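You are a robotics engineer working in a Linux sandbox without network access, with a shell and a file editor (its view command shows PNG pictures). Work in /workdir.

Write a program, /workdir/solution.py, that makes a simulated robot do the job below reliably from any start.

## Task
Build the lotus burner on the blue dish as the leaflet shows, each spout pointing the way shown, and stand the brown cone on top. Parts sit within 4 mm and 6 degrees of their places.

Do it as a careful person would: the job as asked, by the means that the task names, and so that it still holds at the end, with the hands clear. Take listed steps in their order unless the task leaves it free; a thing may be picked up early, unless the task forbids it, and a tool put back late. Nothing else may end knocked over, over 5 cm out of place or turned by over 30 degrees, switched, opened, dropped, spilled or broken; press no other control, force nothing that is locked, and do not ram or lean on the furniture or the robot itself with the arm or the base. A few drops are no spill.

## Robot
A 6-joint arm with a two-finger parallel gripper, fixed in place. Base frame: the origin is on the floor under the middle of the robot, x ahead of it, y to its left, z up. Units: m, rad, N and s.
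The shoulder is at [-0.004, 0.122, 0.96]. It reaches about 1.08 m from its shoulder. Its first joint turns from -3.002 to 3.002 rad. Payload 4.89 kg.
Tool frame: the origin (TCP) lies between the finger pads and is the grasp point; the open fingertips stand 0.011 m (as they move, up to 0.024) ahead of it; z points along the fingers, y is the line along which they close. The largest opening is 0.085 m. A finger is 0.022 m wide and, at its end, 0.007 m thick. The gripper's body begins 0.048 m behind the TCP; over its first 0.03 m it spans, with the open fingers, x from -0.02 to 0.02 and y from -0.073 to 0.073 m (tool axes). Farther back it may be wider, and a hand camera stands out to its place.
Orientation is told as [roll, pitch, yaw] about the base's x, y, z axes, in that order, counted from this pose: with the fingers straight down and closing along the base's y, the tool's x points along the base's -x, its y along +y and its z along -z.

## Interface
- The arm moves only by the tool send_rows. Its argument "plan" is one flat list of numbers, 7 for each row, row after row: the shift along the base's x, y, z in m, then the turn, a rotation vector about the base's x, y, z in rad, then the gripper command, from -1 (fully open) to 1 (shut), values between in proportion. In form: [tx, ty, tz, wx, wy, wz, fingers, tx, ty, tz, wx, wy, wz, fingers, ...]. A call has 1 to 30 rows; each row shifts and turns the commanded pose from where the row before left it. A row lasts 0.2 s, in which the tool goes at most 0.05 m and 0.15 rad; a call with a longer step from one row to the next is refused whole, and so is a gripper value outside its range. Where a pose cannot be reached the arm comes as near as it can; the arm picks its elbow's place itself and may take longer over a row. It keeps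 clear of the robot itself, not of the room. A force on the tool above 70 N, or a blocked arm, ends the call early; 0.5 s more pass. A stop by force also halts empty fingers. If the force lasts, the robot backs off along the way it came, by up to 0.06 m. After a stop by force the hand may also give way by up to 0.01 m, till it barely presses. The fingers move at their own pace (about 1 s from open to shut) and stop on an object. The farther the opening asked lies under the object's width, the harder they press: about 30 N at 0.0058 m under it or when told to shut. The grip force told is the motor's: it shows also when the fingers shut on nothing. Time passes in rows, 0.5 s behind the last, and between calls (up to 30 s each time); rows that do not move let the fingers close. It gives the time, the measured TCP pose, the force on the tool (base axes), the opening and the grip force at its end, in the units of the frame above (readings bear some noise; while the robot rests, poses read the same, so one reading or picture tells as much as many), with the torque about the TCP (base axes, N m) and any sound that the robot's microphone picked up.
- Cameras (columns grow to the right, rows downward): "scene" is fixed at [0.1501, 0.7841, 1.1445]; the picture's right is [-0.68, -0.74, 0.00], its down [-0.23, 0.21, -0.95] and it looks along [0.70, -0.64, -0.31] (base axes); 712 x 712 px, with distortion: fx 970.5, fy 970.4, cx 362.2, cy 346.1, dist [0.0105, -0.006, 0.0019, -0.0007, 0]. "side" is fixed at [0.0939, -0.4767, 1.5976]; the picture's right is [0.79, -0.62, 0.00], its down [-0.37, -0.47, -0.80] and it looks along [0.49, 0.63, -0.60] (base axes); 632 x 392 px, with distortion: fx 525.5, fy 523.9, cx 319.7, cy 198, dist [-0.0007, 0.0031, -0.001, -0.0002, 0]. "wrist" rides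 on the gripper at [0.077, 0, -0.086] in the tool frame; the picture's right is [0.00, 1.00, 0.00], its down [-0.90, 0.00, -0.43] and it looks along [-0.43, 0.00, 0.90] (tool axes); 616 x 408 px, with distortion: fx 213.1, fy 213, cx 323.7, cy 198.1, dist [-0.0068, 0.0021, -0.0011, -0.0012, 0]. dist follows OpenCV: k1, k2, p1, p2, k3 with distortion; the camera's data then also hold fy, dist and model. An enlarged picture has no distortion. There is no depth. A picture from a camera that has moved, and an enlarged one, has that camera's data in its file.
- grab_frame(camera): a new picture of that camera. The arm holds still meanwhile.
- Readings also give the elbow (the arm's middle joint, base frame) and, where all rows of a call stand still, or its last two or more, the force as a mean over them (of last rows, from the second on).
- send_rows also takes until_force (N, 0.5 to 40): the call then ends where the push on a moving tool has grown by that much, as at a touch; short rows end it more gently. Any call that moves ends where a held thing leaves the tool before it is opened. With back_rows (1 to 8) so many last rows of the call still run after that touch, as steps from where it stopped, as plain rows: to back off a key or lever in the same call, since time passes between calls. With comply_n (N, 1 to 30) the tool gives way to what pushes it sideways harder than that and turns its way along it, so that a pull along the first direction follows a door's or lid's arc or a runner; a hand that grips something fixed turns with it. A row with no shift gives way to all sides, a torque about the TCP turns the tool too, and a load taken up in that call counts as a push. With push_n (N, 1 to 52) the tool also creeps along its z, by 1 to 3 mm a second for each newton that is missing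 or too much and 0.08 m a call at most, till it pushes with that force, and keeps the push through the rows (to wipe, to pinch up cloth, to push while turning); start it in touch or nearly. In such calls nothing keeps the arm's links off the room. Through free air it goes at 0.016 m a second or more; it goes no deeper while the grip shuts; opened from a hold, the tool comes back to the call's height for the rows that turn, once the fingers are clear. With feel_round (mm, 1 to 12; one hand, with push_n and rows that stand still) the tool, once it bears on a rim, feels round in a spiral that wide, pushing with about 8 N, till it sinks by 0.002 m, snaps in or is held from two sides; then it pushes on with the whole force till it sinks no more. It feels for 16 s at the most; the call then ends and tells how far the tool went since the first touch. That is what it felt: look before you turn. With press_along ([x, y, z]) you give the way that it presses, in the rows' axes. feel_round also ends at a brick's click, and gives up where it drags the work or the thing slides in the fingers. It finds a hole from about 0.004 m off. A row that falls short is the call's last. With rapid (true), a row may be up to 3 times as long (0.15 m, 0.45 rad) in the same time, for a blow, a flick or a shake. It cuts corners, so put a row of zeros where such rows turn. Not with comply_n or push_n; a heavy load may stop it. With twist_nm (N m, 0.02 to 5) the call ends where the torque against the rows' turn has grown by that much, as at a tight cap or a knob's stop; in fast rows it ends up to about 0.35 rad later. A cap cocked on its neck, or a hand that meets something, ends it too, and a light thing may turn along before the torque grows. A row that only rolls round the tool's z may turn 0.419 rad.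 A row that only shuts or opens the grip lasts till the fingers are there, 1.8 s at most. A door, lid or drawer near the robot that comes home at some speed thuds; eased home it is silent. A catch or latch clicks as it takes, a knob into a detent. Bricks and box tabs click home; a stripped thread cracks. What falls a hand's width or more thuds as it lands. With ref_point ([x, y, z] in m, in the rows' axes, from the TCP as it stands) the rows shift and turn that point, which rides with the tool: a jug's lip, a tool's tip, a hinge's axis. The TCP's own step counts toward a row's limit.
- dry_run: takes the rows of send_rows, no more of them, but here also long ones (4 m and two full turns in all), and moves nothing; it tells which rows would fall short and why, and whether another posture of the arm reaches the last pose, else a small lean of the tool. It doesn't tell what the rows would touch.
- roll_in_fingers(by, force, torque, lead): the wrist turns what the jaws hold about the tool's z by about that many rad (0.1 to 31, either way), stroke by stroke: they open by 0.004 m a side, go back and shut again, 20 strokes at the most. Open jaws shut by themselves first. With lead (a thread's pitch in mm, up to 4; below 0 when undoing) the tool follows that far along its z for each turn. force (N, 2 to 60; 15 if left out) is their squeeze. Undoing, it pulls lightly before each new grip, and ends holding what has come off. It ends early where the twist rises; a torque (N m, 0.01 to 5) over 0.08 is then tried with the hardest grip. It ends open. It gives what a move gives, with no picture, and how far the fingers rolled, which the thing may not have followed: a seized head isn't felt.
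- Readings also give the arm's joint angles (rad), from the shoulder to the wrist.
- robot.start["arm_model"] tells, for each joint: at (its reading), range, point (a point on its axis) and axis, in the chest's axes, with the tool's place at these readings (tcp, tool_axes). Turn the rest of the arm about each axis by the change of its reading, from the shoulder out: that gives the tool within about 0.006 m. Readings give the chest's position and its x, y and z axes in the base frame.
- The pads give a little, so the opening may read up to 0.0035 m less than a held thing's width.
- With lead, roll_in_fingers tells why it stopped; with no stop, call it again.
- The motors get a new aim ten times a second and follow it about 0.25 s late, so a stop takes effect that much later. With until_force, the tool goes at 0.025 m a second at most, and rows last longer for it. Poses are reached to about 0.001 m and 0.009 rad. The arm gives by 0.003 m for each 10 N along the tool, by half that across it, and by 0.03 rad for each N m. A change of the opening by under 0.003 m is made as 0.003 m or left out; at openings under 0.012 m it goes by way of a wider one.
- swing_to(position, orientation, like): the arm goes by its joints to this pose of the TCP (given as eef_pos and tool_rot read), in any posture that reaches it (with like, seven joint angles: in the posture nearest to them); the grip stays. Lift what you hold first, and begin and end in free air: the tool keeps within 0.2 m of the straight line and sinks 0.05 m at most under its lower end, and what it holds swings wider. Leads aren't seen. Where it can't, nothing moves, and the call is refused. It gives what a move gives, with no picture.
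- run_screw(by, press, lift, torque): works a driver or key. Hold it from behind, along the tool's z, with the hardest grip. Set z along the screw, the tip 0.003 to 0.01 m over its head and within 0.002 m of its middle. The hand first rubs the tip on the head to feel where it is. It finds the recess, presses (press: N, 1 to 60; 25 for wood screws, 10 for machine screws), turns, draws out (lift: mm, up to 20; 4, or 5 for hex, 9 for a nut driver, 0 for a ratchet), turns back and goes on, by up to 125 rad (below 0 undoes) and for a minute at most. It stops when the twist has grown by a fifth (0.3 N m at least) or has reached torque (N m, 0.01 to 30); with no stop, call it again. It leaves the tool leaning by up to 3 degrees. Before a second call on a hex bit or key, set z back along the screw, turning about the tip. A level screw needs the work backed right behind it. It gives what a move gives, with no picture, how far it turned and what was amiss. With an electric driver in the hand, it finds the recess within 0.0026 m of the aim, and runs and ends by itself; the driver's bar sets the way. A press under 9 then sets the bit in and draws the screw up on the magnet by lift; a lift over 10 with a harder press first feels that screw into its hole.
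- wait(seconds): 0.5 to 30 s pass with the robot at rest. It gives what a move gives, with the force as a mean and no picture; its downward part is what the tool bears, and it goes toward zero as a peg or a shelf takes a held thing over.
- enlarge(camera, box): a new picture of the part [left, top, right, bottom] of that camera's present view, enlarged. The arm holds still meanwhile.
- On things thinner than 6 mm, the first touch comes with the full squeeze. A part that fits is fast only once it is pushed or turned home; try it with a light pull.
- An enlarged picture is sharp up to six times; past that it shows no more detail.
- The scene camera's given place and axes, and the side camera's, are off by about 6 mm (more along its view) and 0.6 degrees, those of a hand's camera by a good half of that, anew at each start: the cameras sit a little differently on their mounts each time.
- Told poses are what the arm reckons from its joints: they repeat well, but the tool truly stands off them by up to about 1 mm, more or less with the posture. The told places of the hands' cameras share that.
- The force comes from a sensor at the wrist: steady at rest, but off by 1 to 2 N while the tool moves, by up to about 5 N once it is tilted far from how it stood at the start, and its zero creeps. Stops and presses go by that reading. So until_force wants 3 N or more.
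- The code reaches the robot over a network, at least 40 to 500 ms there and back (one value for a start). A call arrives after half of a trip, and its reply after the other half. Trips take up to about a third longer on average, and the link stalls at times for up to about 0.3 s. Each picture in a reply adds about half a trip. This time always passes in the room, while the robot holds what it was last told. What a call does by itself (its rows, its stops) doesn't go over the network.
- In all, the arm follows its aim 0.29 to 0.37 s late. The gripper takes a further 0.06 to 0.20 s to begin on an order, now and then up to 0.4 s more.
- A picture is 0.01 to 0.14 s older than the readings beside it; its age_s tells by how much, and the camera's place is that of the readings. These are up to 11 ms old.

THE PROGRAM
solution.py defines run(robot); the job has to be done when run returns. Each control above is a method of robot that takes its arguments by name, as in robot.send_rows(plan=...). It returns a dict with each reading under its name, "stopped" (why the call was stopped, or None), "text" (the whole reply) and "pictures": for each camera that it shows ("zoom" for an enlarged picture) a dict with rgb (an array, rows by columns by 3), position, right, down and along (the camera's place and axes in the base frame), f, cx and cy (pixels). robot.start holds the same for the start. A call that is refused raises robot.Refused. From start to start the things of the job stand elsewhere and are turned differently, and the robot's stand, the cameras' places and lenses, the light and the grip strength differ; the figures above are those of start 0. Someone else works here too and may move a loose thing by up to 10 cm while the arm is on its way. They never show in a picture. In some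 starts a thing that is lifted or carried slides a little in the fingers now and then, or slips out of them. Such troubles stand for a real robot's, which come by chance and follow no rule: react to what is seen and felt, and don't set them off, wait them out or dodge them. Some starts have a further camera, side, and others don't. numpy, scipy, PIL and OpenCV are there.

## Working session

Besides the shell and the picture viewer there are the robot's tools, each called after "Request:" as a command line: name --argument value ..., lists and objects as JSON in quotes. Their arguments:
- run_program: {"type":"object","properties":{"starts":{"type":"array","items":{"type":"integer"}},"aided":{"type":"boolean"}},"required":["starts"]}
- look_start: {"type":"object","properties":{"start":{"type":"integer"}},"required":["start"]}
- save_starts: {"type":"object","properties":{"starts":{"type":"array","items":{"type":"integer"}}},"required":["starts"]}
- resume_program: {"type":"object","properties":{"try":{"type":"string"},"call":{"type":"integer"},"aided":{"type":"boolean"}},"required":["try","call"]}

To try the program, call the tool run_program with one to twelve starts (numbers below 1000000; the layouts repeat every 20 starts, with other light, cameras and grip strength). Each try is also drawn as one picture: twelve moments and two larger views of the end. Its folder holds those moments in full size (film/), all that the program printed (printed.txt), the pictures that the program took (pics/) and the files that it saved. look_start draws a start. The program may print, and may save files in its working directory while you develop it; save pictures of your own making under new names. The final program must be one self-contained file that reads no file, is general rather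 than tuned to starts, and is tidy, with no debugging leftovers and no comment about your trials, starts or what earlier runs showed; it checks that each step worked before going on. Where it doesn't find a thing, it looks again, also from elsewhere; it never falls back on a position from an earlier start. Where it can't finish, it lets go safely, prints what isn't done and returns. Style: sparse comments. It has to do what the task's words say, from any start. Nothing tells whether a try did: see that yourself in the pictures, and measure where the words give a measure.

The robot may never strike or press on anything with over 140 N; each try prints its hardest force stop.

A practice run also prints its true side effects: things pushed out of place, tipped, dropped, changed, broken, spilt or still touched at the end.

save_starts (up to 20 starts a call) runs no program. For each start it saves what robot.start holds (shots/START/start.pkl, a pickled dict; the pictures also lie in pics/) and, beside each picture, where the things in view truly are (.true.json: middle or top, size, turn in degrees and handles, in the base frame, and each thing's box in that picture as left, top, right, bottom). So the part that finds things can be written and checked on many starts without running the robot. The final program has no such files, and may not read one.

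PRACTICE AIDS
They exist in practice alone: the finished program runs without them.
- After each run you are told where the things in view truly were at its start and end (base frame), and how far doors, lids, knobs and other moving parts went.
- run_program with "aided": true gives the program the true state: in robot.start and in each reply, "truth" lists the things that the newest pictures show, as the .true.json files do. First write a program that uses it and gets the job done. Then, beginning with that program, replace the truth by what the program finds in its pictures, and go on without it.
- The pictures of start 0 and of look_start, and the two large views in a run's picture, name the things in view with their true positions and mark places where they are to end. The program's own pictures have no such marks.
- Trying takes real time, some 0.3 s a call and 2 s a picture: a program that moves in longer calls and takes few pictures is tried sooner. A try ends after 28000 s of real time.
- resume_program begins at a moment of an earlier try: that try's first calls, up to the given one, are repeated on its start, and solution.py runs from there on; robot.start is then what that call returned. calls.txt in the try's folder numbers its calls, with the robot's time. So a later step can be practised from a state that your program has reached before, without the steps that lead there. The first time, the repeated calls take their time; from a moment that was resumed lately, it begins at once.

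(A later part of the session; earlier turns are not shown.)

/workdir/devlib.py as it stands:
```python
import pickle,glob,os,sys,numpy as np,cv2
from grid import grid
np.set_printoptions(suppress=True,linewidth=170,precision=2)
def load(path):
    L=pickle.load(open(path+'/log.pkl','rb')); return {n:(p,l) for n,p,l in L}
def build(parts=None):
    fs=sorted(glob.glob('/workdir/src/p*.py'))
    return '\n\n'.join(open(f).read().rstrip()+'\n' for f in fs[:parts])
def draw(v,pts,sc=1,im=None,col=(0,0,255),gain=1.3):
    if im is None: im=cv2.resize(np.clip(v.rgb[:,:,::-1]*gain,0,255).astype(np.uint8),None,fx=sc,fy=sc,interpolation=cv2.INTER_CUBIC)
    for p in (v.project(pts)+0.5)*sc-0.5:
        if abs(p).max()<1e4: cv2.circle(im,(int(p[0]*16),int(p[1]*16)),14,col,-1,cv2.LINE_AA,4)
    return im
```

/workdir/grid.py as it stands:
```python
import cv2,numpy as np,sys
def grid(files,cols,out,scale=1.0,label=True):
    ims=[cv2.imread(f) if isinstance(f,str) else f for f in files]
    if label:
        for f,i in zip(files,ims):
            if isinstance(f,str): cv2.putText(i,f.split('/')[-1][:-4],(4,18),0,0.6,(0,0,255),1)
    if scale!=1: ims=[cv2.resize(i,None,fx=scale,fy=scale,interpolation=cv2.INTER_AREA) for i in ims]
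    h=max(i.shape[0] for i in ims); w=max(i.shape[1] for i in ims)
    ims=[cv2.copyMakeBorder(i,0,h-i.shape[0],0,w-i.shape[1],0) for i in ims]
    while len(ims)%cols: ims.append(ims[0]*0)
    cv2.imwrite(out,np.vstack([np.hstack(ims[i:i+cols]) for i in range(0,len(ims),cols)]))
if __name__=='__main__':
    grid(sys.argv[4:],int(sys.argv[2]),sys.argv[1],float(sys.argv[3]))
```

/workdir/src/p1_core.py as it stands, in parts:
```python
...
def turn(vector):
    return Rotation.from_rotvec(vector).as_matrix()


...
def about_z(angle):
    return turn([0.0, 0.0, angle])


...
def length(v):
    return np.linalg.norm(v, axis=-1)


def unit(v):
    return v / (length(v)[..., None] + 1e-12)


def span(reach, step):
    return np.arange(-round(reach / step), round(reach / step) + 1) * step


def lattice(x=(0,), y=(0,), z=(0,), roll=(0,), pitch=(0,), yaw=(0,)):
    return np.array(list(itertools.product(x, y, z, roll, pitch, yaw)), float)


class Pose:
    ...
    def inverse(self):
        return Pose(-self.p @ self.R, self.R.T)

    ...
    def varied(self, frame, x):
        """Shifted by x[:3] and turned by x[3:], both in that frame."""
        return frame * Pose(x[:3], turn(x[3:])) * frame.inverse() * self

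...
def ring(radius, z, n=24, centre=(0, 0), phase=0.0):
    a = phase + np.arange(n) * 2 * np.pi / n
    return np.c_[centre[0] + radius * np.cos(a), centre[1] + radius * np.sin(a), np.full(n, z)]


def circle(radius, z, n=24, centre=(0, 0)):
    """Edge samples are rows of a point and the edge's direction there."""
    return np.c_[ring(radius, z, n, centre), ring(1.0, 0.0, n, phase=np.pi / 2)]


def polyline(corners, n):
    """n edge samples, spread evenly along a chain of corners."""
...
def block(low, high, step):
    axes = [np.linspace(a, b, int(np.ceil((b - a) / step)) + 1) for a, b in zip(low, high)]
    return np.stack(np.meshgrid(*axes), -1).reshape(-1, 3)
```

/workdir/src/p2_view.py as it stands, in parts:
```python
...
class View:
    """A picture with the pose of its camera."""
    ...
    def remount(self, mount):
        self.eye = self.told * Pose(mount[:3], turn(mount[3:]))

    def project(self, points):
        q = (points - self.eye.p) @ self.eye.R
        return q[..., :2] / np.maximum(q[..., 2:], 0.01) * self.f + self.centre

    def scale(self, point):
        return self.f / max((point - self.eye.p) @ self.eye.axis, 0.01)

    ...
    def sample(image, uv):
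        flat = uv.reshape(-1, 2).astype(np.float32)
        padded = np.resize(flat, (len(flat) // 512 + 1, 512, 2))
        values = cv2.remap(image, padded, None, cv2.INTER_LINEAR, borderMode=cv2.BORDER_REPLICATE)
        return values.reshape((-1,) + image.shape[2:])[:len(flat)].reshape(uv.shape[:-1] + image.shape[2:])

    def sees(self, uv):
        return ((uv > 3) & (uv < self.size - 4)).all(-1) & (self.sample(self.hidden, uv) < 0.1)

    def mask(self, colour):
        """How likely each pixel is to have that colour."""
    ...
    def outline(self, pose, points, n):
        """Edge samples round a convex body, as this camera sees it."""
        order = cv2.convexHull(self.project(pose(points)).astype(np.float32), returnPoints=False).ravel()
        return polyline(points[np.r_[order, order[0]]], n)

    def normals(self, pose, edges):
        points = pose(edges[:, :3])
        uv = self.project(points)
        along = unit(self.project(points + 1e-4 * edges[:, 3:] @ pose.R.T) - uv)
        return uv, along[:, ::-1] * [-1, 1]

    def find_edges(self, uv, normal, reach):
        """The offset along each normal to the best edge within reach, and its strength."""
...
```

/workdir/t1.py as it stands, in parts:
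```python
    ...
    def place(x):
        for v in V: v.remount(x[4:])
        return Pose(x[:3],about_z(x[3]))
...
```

View /workdir/tmp/v.png

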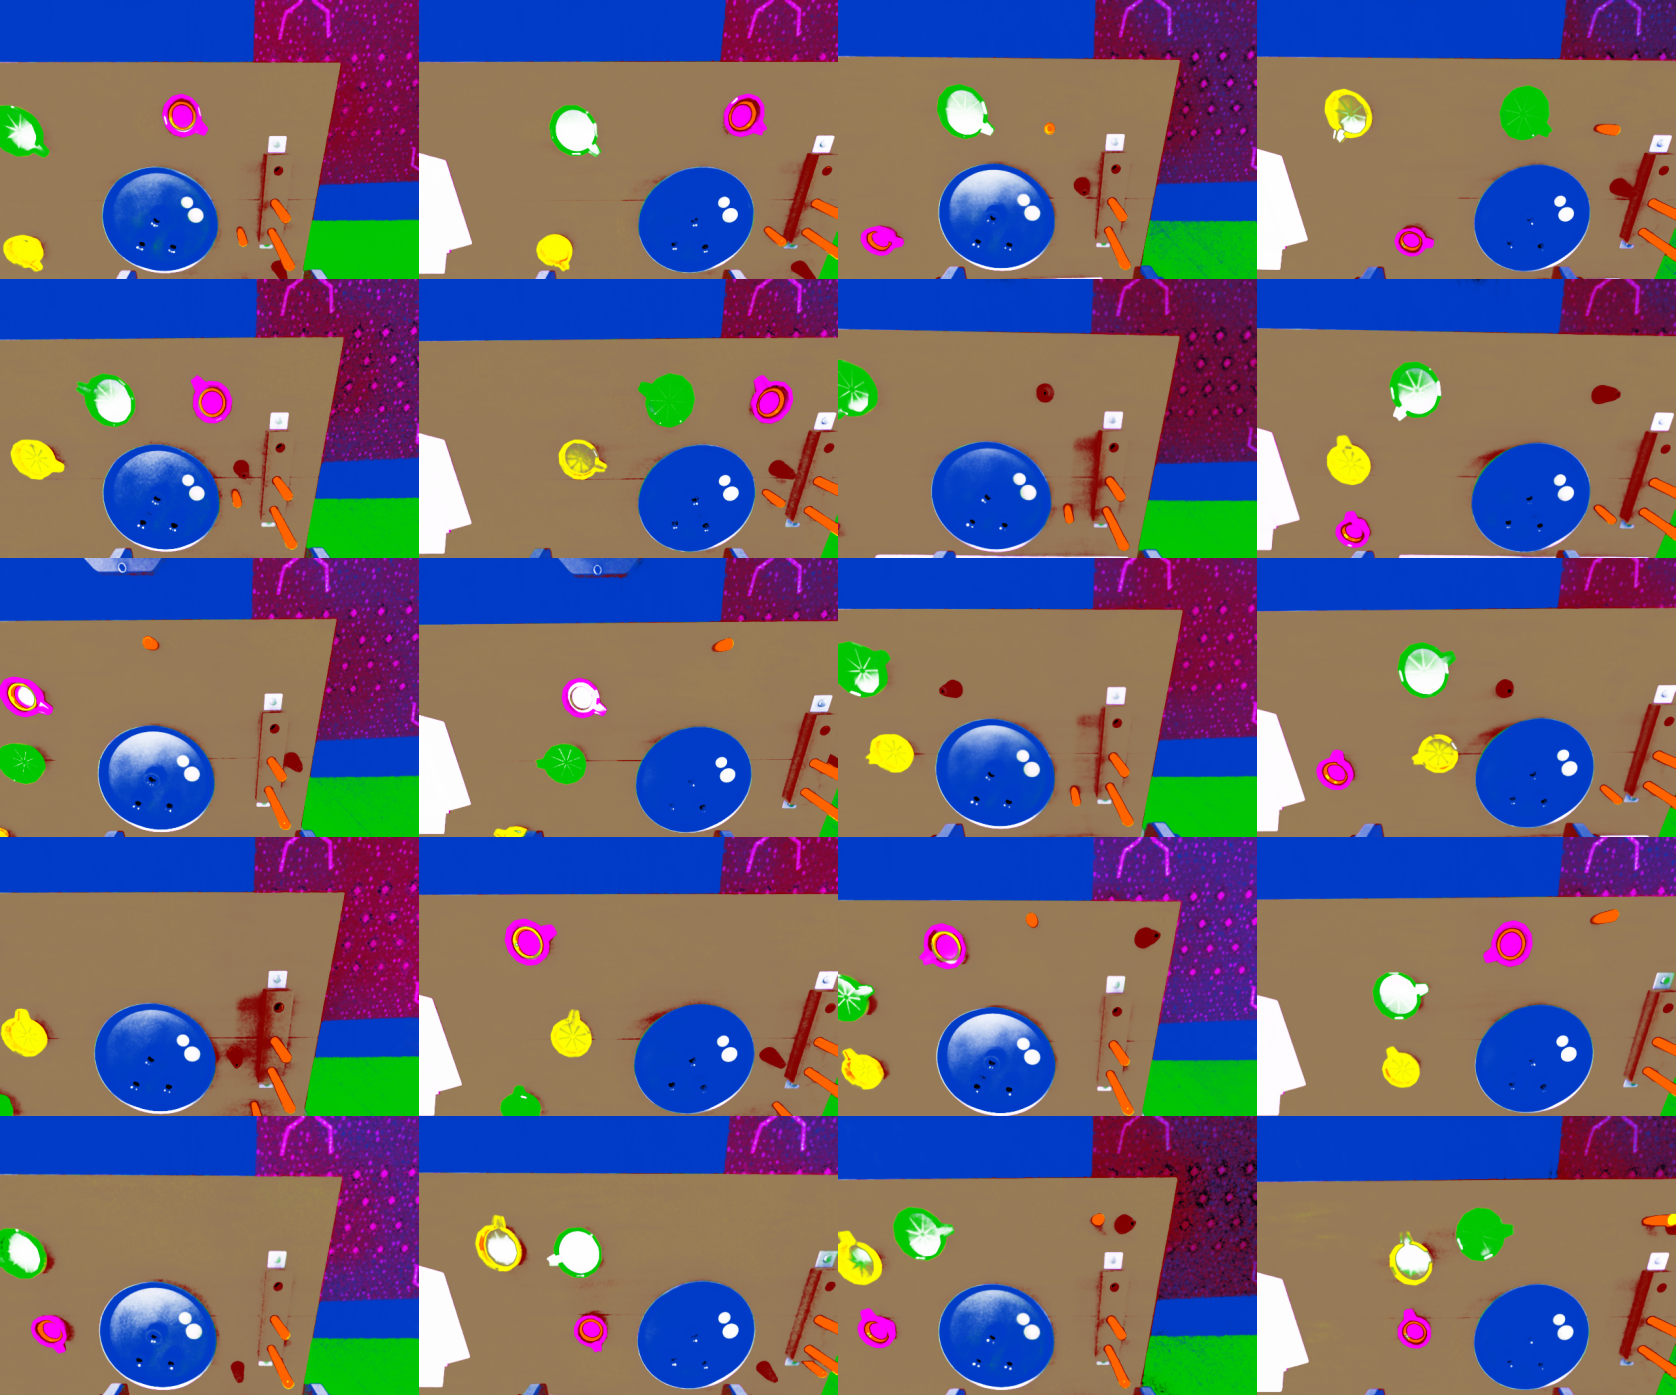

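```bash
cd /workdir && cat > src/p3_fit.py <<'E'
def fit_edges(views, edges_in, place, x, reaches, prior):
    """Adjusts x till the model place(x) lies on the pictures' edges; also tells the share that does."""
    x, share = np.array(x, float), 0.0
    for reach in reaches:
        pose, found, visible = place(x), [], 0
        for view in views:
            edges = edges_in(view, pose)
            uv, normal = view.normals(pose, edges)
            pixels = max(1.5, reach * view.scale(pose.p))
            offset, strength = view.find_edges(uv, normal, pixels)
            ok = strength > 1.5
            visible += view.sees(uv).sum()
            found.append((view, edges[ok, :3], (uv + offset[:, None] * normal)[ok], normal[ok],
                          max(0.5, pixels / 4)))

        def misfit(y):
            at = place(y)
            return np.concatenate([((v.project(at(points)) - uv) * normal).sum(1) / spread
                                   for v, points, uv, normal, spread in found])

        def cost(y):
            r = misfit(y)
            return np.r_[np.sign(r) * np.sqrt(np.log1p(r * r)), prior(y)]

        if len(misfit(x)) < 3 * len(x):
            return x, 0.0
        x = least_squares(cost, x, x_scale=MM, max_nfev=10).x
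        share = (np.abs(misfit(x)) < 2).sum() / max(visible, 1)
    return x, share
E
cat > t4.py <<'E'
from devlib import *
exec(build(3))
C=pickle.load(open('tmp/cal.pkl','rb'))
ims=[]
for s in (101,102,103,105,107):
    D=load(f'runs/005_start{s}'); x=C[s]; dish=Pose(x[:3],about_z(x[3]))
    V=[View(D[f'd{i}'][0],x[4:]) for i in range(6)]
    sph=np.vstack([ring(np.cos(a),np.sin(a),48) for a in np.linspace(-1.4,1.4,29)])
    for c0,r0 in(((-52,-12,14),9),((-41,-32,13),7.5)):
        # centroid triangulation
        A=[];B=[];rs=[]
        for v in V:
            u=v.project(dish(np.array(c0)*MM)); m=(v.smooth[:,:,0]>0.5*(np.percentile(v.smooth[:,:,0],99.5)+np.median(v.smooth[:,:,0]))).astype(np.uint8)
            n,lab,st,cen=cv2.connectedComponentsWithStats(m)
            k=lab[int(u[1]),int(u[0])] if 0<u[0]<616 and 0<u[1]<411 else 0
            if k==0: continue
            r=np.sqrt(st[k,4]/np.pi)/v.scale(dish(np.array(c0)*MM))
            if r>0.012: continue
            d=unit(v.eye.R@np.r_[(cen[k]-v.centre)/v.f,1]); M=np.eye(3)-np.outer(d,d); A.append(M);B.append(M@v.eye.p); rs.append(r*1000)
        print(s,dish.inverse()(np.linalg.solve(sum(A),sum(B)))*1000,np.array(rs))
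    if s==102:
        for v in V:
            im=draw(v,dish(np.vstack([ring(.085,.0205,90),ring(.082,.0205,90)])))
            ims.append(draw(v,dish(ring(.080,.0,90)),im=im,col=(0,255,0)))
cv2.imwrite('tmp/v.png',np.vstack([np.hstack(ims[:3]),np.hstack(ims[3:])]))
E
python3 t4.py
```

```text
101 [-50.86 -13.36  14.49] [ 9.47  7.18 11.01  9.54 10.28  9.77]
101 [-39.72 -32.42  13.59] [6.93 6.15 7.65 6.87 6.92 7.2 ]
102 [-50.58 -13.37  14.86] [ 9.83  7.46 10.81  9.65 10.28 10.38]
102 [-39.71 -32.33  12.99] [7.24 7.16 7.66 7.22 7.02 7.94]
103 [-52.54 -13.22  13.37] [ 8.76 10.72  9.28 10.32  9.97]
103 [-40.39 -31.61  14.72] [5.92 7.34 5.7  7.   5.85 7.4 ]
105 [-52.02 -13.05  12.73] [ 8.09 11.01  9.47 10.31 10.74]
105 [-41.54 -33.35   7.38] [4.86 6.76 6.98 7.16]
107 [-50.53 -13.34  13.93] [ 8.97  7.85 10.72  9.08 10.15 10.65]
107 [-39.12 -32.94  12.54] [5.94 5.44 8.05 6.87 7.51 8.09]
```

View /workdir/tmp/v.png

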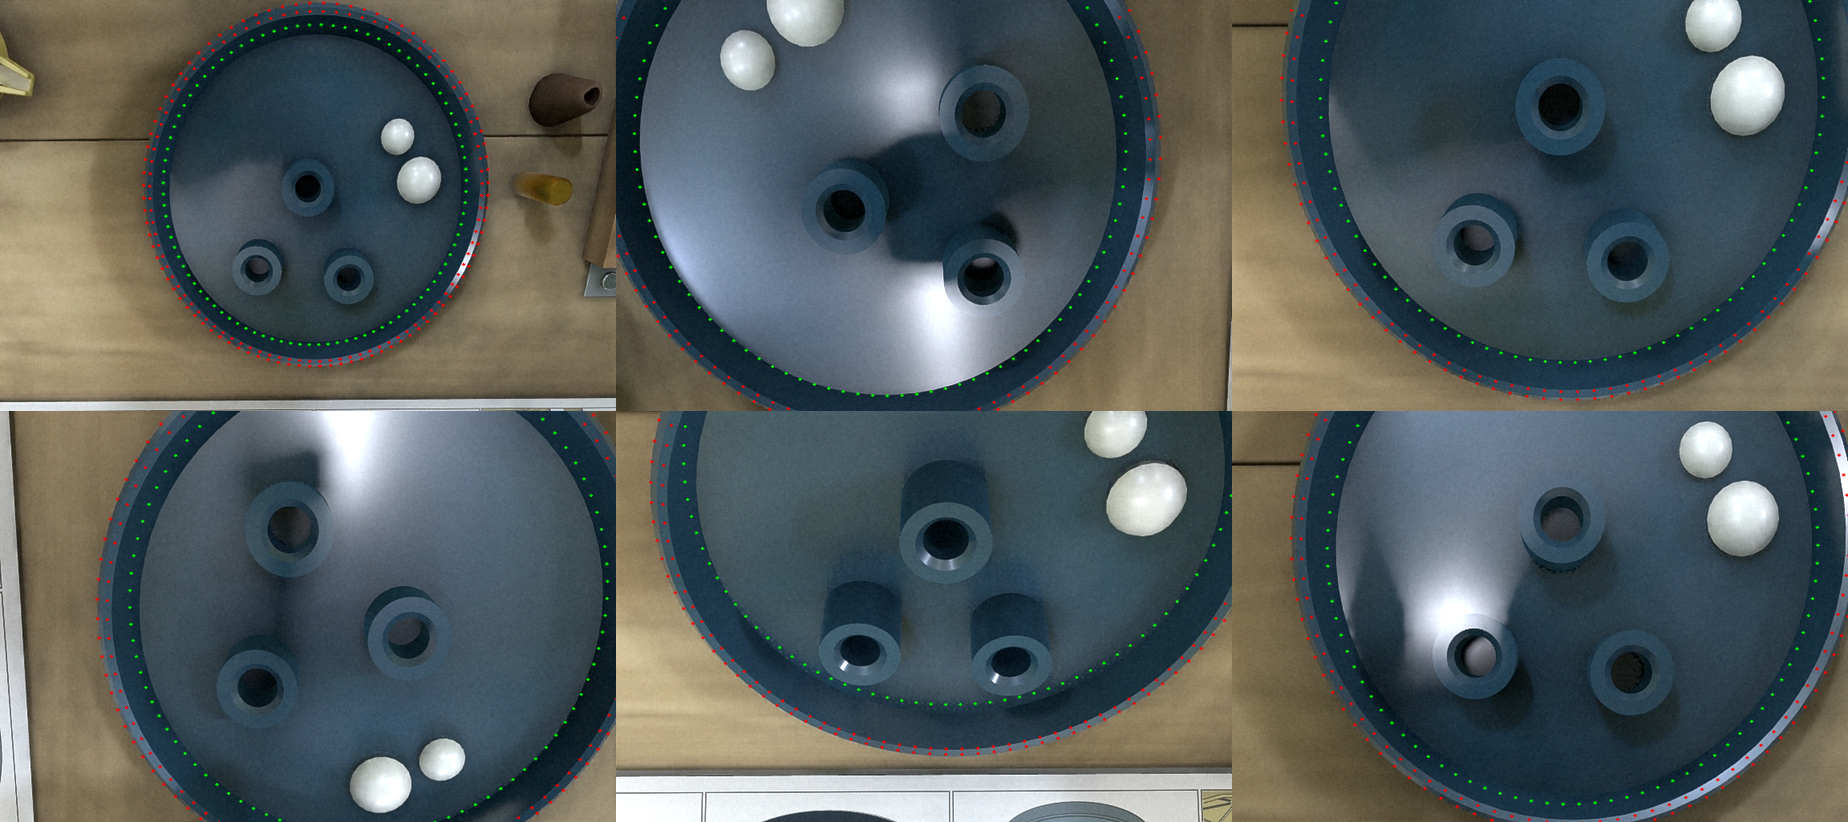

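```bash
cd /workdir && cat > t4.py <<'E'
from devlib import *
exec(build(3))
C=pickle.load(open('tmp/cal.pkl','rb'))
sph=np.vstack([ring(np.cos(a),np.sin(a),48) for a in np.linspace(-1.4,1.4,29)])
none=lambda y:np.zeros(1)
for s in (101,102,103,105,107):
    D=load(f'runs/005_start{s}'); x=C[s]; dish=Pose(x[:3],about_z(x[3]))
    V=[View(D[f'd{i}'][0],x[4:]) for i in range(6)]
    o=[]
    for r,z in((77,9),(82,21),(85,20.5)):
        y,sh=fit_edges(V,lambda v,p:circle(1,0,120),lambda y:dish*Pose([0,0,y[1]],np.diag([y[0],y[0],1])),[r*MM,z*MM],[.0012,.001,.0005],none)
        o+=[y*1000,round(sh,2)]
    for c0 in((-51,-13.3,14,10,11,7),(-39.7,-32.4,13,7,8,5)):
        y,sh=fit_edges(V,lambda v,p:v.outline(p,sph,30),lambda y:dish*Pose(y[:3],np.diag(y[3:])),np.array(c0)*MM,[.002,.001,.0005],none)
        o+=[y*1000,round(sh,2)]
    print(s,*o)
E
python3 t4.py; python3 - <<'E'
import sys; sys.path.insert(0,'/workdir')
import os; os.chdir('/workdir')
from grid import grid
grid([f'runs/004_start0/{n}.png' for n in 'g_overS p_overS c_overS'.split()],3,'tmp/w.png',0.8)
E
```

```text
101 [76.43 10.04] 0.3 [80.41 21.72] 0.99 [84.96 20.74] 0.83 [-52.   -12.05  12.27  11.01  11.01   1.46] 0.98 [-40.05 -32.06  11.22   8.05   8.05   2.38] 1.0
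102 [77.34  7.89] 0.4 [80.27 22.29] 0.99 [84.81 21.18] 0.83 [-51.94 -12.03  12.48  10.94  10.97   3.13] 0.95 [-39.98 -32.01  11.42   7.99   8.     0.54] 0.94
103 [77.83  6.21] 0.24 [80.32 22.08] 0.88 [84.97 20.69] 0.69 [-51.96 -12.04  12.46  11.12  11.05   2.41] 0.92 [-39.97 -31.95  11.71   8.14   8.05   0.13] 0.86
105 [77.35  6.57] 0.25 [80.36 21.91] 0.99 [84.99 20.69] 0.77 [-51.94 -12.01  12.3   11.03  11.02   2.47] 0.99 [-40.   -31.98  11.36   8.04   8.03   1.54] 1.0
107 [76.79  9.58] 0.26 [80.36 21.86] 0.99 [84.89 20.94] 0.88 [-51.96 -12.05  12.23  10.99  11.01   2.04] 0.97 [-39.97 -32.03  11.27   8.01   8.04   1.47] 0.99
```

View /workdir/tmp/w.png

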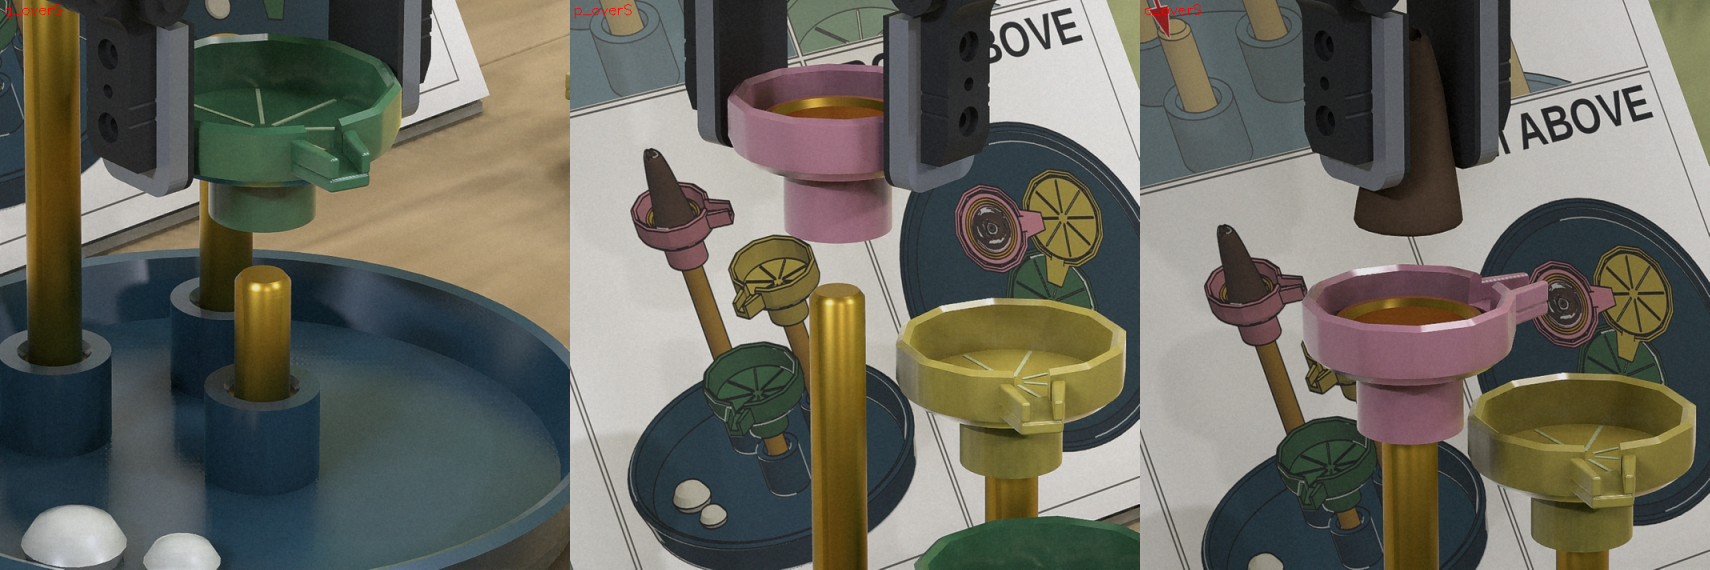

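```bash
cd /workdir
cat >> src/p3_fit.py <<'E'


def refine(views, shape, pose, frame, spreads, reaches=(1.5 * MM, 0.8 * MM, 0.5 * MM)):
    """Fits the pose to the edges; spreads tell how far it may be off in that frame (0: not at all)."""
    spreads = np.array(spreads, float)
    free = np.eye(6)[:, spreads > 0]
    x, share = fit_edges(views, shape.edges, lambda y: pose.varied(frame, free @ y), np.zeros(free.shape[1]),
                         reaches, lambda y: 3 * y / spreads[spreads > 0])
    return pose.varied(frame, free @ x), share


def scan(views, shape, pose, frame, moves, by_colour=False):
    """The best of these moves of the pose in that frame, and its merit from 0 to 1."""
    turns, merit, count = turn(moves[:, 3:]), 0.0, 0.0
    for view in views:
        edges = shape.outline(view, pose) if by_colour else shape.edges(view, pose)
        points = pose(edges[:, :3])
        across = unit(np.cross(edges[:, 3:] @ pose.R.T, points - view.eye.p))
        across *= np.sign((across * (points - pose(shape.middle))).sum(1))[:, None]
        across *= 1.5 * MM if by_colour else max(0.6 * MM, 1 / view.scale(pose.p))
        inner, outer = (view.project(frame(frame.inverse()(points + side * across) @ turns.transpose(0, 2, 1)
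                                           + moves[:, None, :3])) for side in (-1, 1))
        step = length(view.sample(view.smooth, inner) - view.sample(view.smooth, outer))
        step = np.sqrt(np.minimum(step / 30, 1))
        if by_colour:
            step *= view.sample(view.mask(shape.colour), inner)
        seen = view.sees(inner) & view.sees(outer)
        merit, count = merit + (step * seen).mean(1), count + seen.mean(1)
    merit = merit / np.maximum(count, 0.6)
    return pose.varied(frame, moves[merit.argmax()]), merit.max()


def colour_share(views, colour, spots, points):
    """For each spot, how much of the points round it have that colour."""
    total, count = 0.0, 0.0
    for view in views:
        uv = view.project(spots[:, None] + points)
        seen = view.sees(uv)
        total, count = total + (view.sample(view.mask(colour), uv) * seen).mean(1), count + seen.mean(1)
    return total / np.maximum(count, 0.7)


def peaks(spots, values, least, apart, n):
    """Indices of the best spots, no two of them close together."""
    values, best = values.copy(), []
    while len(best) < n and len(values) and values.max() > least:
        best.append(values.argmax())
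        values[length(spots - spots[best[-1]]) < apart] = 0
    return best
E
cat > src/p4_shapes.py <<'E'
# ---------------------------------------------------------------- the kit, in mm

class Shape:
    """A thing with its origin in the middle of its foot and z up."""

    def __init__(self, name, colour, profile, sides=48):
        self.name, self.colour = name, colour
        self.radius, self.height = np.max(profile, 0) * MM
        self.middle = UP * np.mean([profile[0][1] * MM, self.height])
        self.hull = np.vstack([ring(r * MM, z * MM, sides) for r, z in profile])
        levels = np.linspace(0, self.height, int(self.height / (4 * MM)) + 2)
        radii = np.interp(levels, *(np.array(profile).T[::-1] * MM))
        self.solid = np.vstack([ring(r, z, max(8, int(r * 1500))) for r, z in zip(radii, levels)])
        self.core = np.c_[np.zeros((10, 2)), np.linspace(0.3, 0.95, 10) * self.height]
        self.marks = np.zeros((0, 6))
        self.pose = None
        self.sunk = 0.0

    def outline(self, view, pose):
        edges = view.outline(pose, self.hull, 60)
        return edges[edges[:, 2] >= self.sunk]

    def edges(self, view, pose):
        from_above = pose.inverse()(view.eye.p)[2] > self.height
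        return np.vstack([self.outline(view, pose)] + [self.marks] * int(from_above))


class Dish(Shape):
    SOCKETS = np.array([(4, -10), (30, 29), (-17, 34)]) * MM
    SEAT, MOUTH = 9 * MM, 29 * MM
    PEBBLES = np.array([(-52, -12, 12.3, 11), (-40, -32, 11.3, 8)]) * MM

    def __init__(self):
        super().__init__("blue dish", "blue", [(78, 0), (85, 20.7)], 96)
        self.marks = np.vstack(
            [circle(84.95 * MM, 20.75 * MM, 48), circle(80.35 * MM, 22 * MM, 72)]
            + [circle(r, z, 24, (x, y)) for x, y, z, r in self.PEBBLES]
            + [circle(r * MM, z * MM, 20, at) for at in self.SOCKETS
               for r, z in ((12.5, 29), (8.25, 29), (6.25, 27))])
        self.solid = np.vstack([self.solid] + [ring(12.5 * MM, self.MOUTH, 16, at) for at in self.SOCKETS])

    def edges(self, view, pose):
        return self.marks


class Stem(Shape):
    def __init__(self, name, height):
        super().__init__(name, "brass", [(4.8, 0), (6, 1.5), (6, height - 1.5), (4.8, height)])
        self.marks = circle(4.8 * MM, self.height, 24)
        self.width, self.tips = 12 * MM, self.height - (17 if height < 60 else 28) * MM


class Bowl(Shape):
    """Its spout points along x."""

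    def __init__(self, name, colour, r):
        super().__init__(name, colour, [(r, 16.5), (r, 29.3), (r - 0.7, 30)], 12)
        spout = np.array([(r - 1, 7.2, 28), (r + 12, 4.5, 27), (r + 12, -4.5, 27), (r - 1, -7.2, 28)]) * MM
        brim = ring((r - 3) * MM, self.height, 12)[1:]
        self.marks = np.vstack([polyline(brim, 50), polyline(spout, 30)])
        self.core = ring((r - 2) * MM, 28 * MM, 12)
        self.solid = np.vstack([self.solid[self.solid[:, 2] > 15 * MM], ring(11.5 * MM, 0, 16),
                                polyline(spout, 10)[:, :3], polyline(spout, 10)[:, :3] - UP * 8 * MM])
        self.width, self.tips = 2 * r * MM, 15 * MM


class Cone(Shape):
    def __init__(self):
        super().__init__("brown cone", "brown", [(12, 0), (5, 38), (3, 42)])
        self.width, self.tips = 18 * MM, 16 * MM
E
cat > t5.py <<'E'
from devlib import *
exec(build(4))
import time
dish=Dish(); out={}
def sight(v,pose):
    pose,m=scan([v],dish,pose,pose,lattice(span(10*MM,1*MM),span(10*MM,1*MM),span(3*MM,3*MM)))
    return (*refine([v],dish,pose,pose,[.01,.01,.01,0,0,.05]),m)
for s in range(100,110):
    t=time.time()
    D=load(f'runs/005_start{s}'); T,(c,th)=D['truth']
    top=[View(D['top'][0])]
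    spots=block([*(c-0.15),0.74],[*(c+0.15),0.74],0.006)
    inner=np.vstack([ring(.078,.018,16),ring(.045,.01,8)]); outer=ring(.11,0,16)
    sc=colour_share(top,'blue',spots,inner)*colour_share(top,'wood',spots,outer)
    pose=Pose(spots[sc.argmax()])
    pose,m=scan(top,dish,pose,pose,lattice(span(8*MM,2*MM),span(8*MM,2*MM),span(20*MM,5*MM)),True)
    yaws=span(np.pi,2*DEG)
    b=[top[0].sample(top[0].smooth,top[0].project(pose(np.vstack([ring(r*.6,z,6,(x,y)) for x,y,z,r in dish.PEBBLES])@about_z(a).T))).mean()
       -top[0].sample(top[0].smooth,top[0].project(pose(np.c_[dish.SOCKETS,[.026]*3]@about_z(a).T))).mean() for a in yaws]
    pose=Pose(pose.p,about_z(yaws[np.argmax(b)]))
    p0=pose
    pose,m2=scan(top,dish,pose,pose,lattice(span(3*MM,1*MM),span(3*MM,1*MM),span(8*MM,4*MM),yaw=span(6*DEG,1.5*DEG)))
    pose,sh=refine(top,dish,pose,pose,[.01,.01,.01,0,0,.05])
    V=[View(D[f'd{i}'][0]) for i in range(6)]
    S=[sight(v,pose) for v in V]
    def place(x):
        for v in V: v.remount(x[4:])
        return Pose(x[:3],about_z(x[3]))
    pr=lambda x:np.r_[x[4:7]/0.004,x[7:]/0.008]
    K=dish.marks[::12,:3]
    tg=[v.project(q(K)) for v,(q,_,_) in zip(V,S)]
    def r(y):
        q=place(y); return np.r_[np.ravel([v.project(q(K))-t for v,t in zip(V,tg)]),pr(y)]
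    x0=least_squares(r,np.r_[pose.p,pose.heading,np.zeros(6)],loss='soft_l1',x_scale=MM).x
    x,sh2=fit_edges(V,dish.edges,place,x0,[0.001,0.0006,0.0005],pr)
    print(s,round(sc.max(),2),round(m,2),(p0.p-pose.p)*1000,round((p0.heading-pose.heading)/DEG,1),round(sh,2),np.array([q[1] for q in S]))
    print('    ',(x[:3]-[*c,.74])*1000,round((x[3]-th)/DEG,2),x[4:]*1000,round(sh2,2),(x-x0)[[2,4,5,6]]*1000,round(time.time()-t,1))
    out[s]=x
pickle.dump(out,open('tmp/cal.pkl','wb'))
E
python3 t5.py
```

```text
100 0.92 0.97 [  4.11  -2.07 -10.93] -1.4 0.89 [0.98 0.95 0.97 0.94 0.9  0.97]
     [-0.1   0.07  0.43] 0.31 [ -4.42   0.33 -10.34   2.14   8.28   0.53] 0.94 [ 0.17 -0.73  0.26 -0.13] 1.7
101 0.92 0.95 [  1.44   0.72 -12.37] -0.6 0.88 [0.96 0.95 0.98 0.97 0.96 0.98]
     [-1.11  0.7  -0.6 ] -0.13 [ 1.39  2.23 -5.61  1.49 -1.16 -4.36] 0.96 [-0.07  0.15 -0.05 -0.01] 1.6
102 0.93 0.93 [  4.28  -1.31 -15.46] -2.3 0.91 [0.96 0.97 0.98 0.97 0.97 0.97]
     [ 0.54  0.47 -0.61] 0.3 [-2.21  0.33 -2.85 -3.3  -2.04  0.69] 0.94 [-0.05  0.3  -0.21  0.09] 1.6
103 0.88 0.96 [  2.58  -1.37 -12.  ] -0.5 0.72 [0.93 0.93 0.93 0.93 0.91 0.92]
     [-1.22 -0.01  0.84] -0.34 [ 0.58 -0.01  2.39 -6.13  9.46 -1.68] 0.9 [ 0.02 -0.42 -0.31  0.13] 1.6
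104 0.94 0.97 [  5.23  -2.55 -14.66] -0.4 0.9 [0.97 0.96 0.97 0.98 0.96 0.96]
     [ 1.67  0.08 -0.16] 0.72 [ 1.11 -1.47 -4.61 -4.9   7.1  -4.44] 0.97 [ 0.05 -0.3  -0.34 -0.03] 1.5
105 0.93 0.99 [  8.65  -1.54 -19.7 ] -0.4 0.83 [0.94 0.95 0.95 0.94 0.95 0.96]
     [-0.24  0.38 -0.53] 0.22 [-1.31  3.27  3.51 -3.7  -0.04  3.35] 0.94 [-0.03 -0.15 -0.22  0.09] 1.7
106 0.92 0.97 [  4.72  -3.6  -13.11] -0.4 0.91 [0.97 0.97 0.95 0.95 0.96 0.98]
     [ 0.95 -0.59  0.31] 0.44 [ 0.07 -3.69  8.01 -0.84  5.18 -1.6 ] 0.91 [-0.01  0.08 -0.29 -0.05] 1.9
107 0.95 0.99 [  7.79  -0.09 -18.5 ] 0.7 0.86 [0.96 0.95 0.95 0.94 0.93 0.98]
     [ 0.94 -0.41 -0.23] 0.09 [-2.41 -3.68  2.42  5.8   1.4   2.96] 0.95 [-0.16 -0.21  0.39  0.2 ] 1.6
108 0.91 0.99 [  5.63  -2.2  -16.7 ] -1.0 0.84 [0.93 0.95 0.94 0.94 0.93 0.95]
     [ 0.57 -0.87 -0.  ] -0.53 [ 0.2   2.44 -1.33  1.34 -8.82  5.18] 0.9 [-0.04  0.42  0.03  0.05] 1.5
109 0.93 0.98 [  2.78   0.7  -13.48] -0.4 0.72 [0.94 0.94 0.93 0.96 0.9  0.96]
     [ 0.64 -0.71  0.73] -0.04 [ 2.01 -0.28 -7.07  0.52 -5.74  5.69] 0.88 [-0.01  0.13 -0.14 -0.13] 1.6
```

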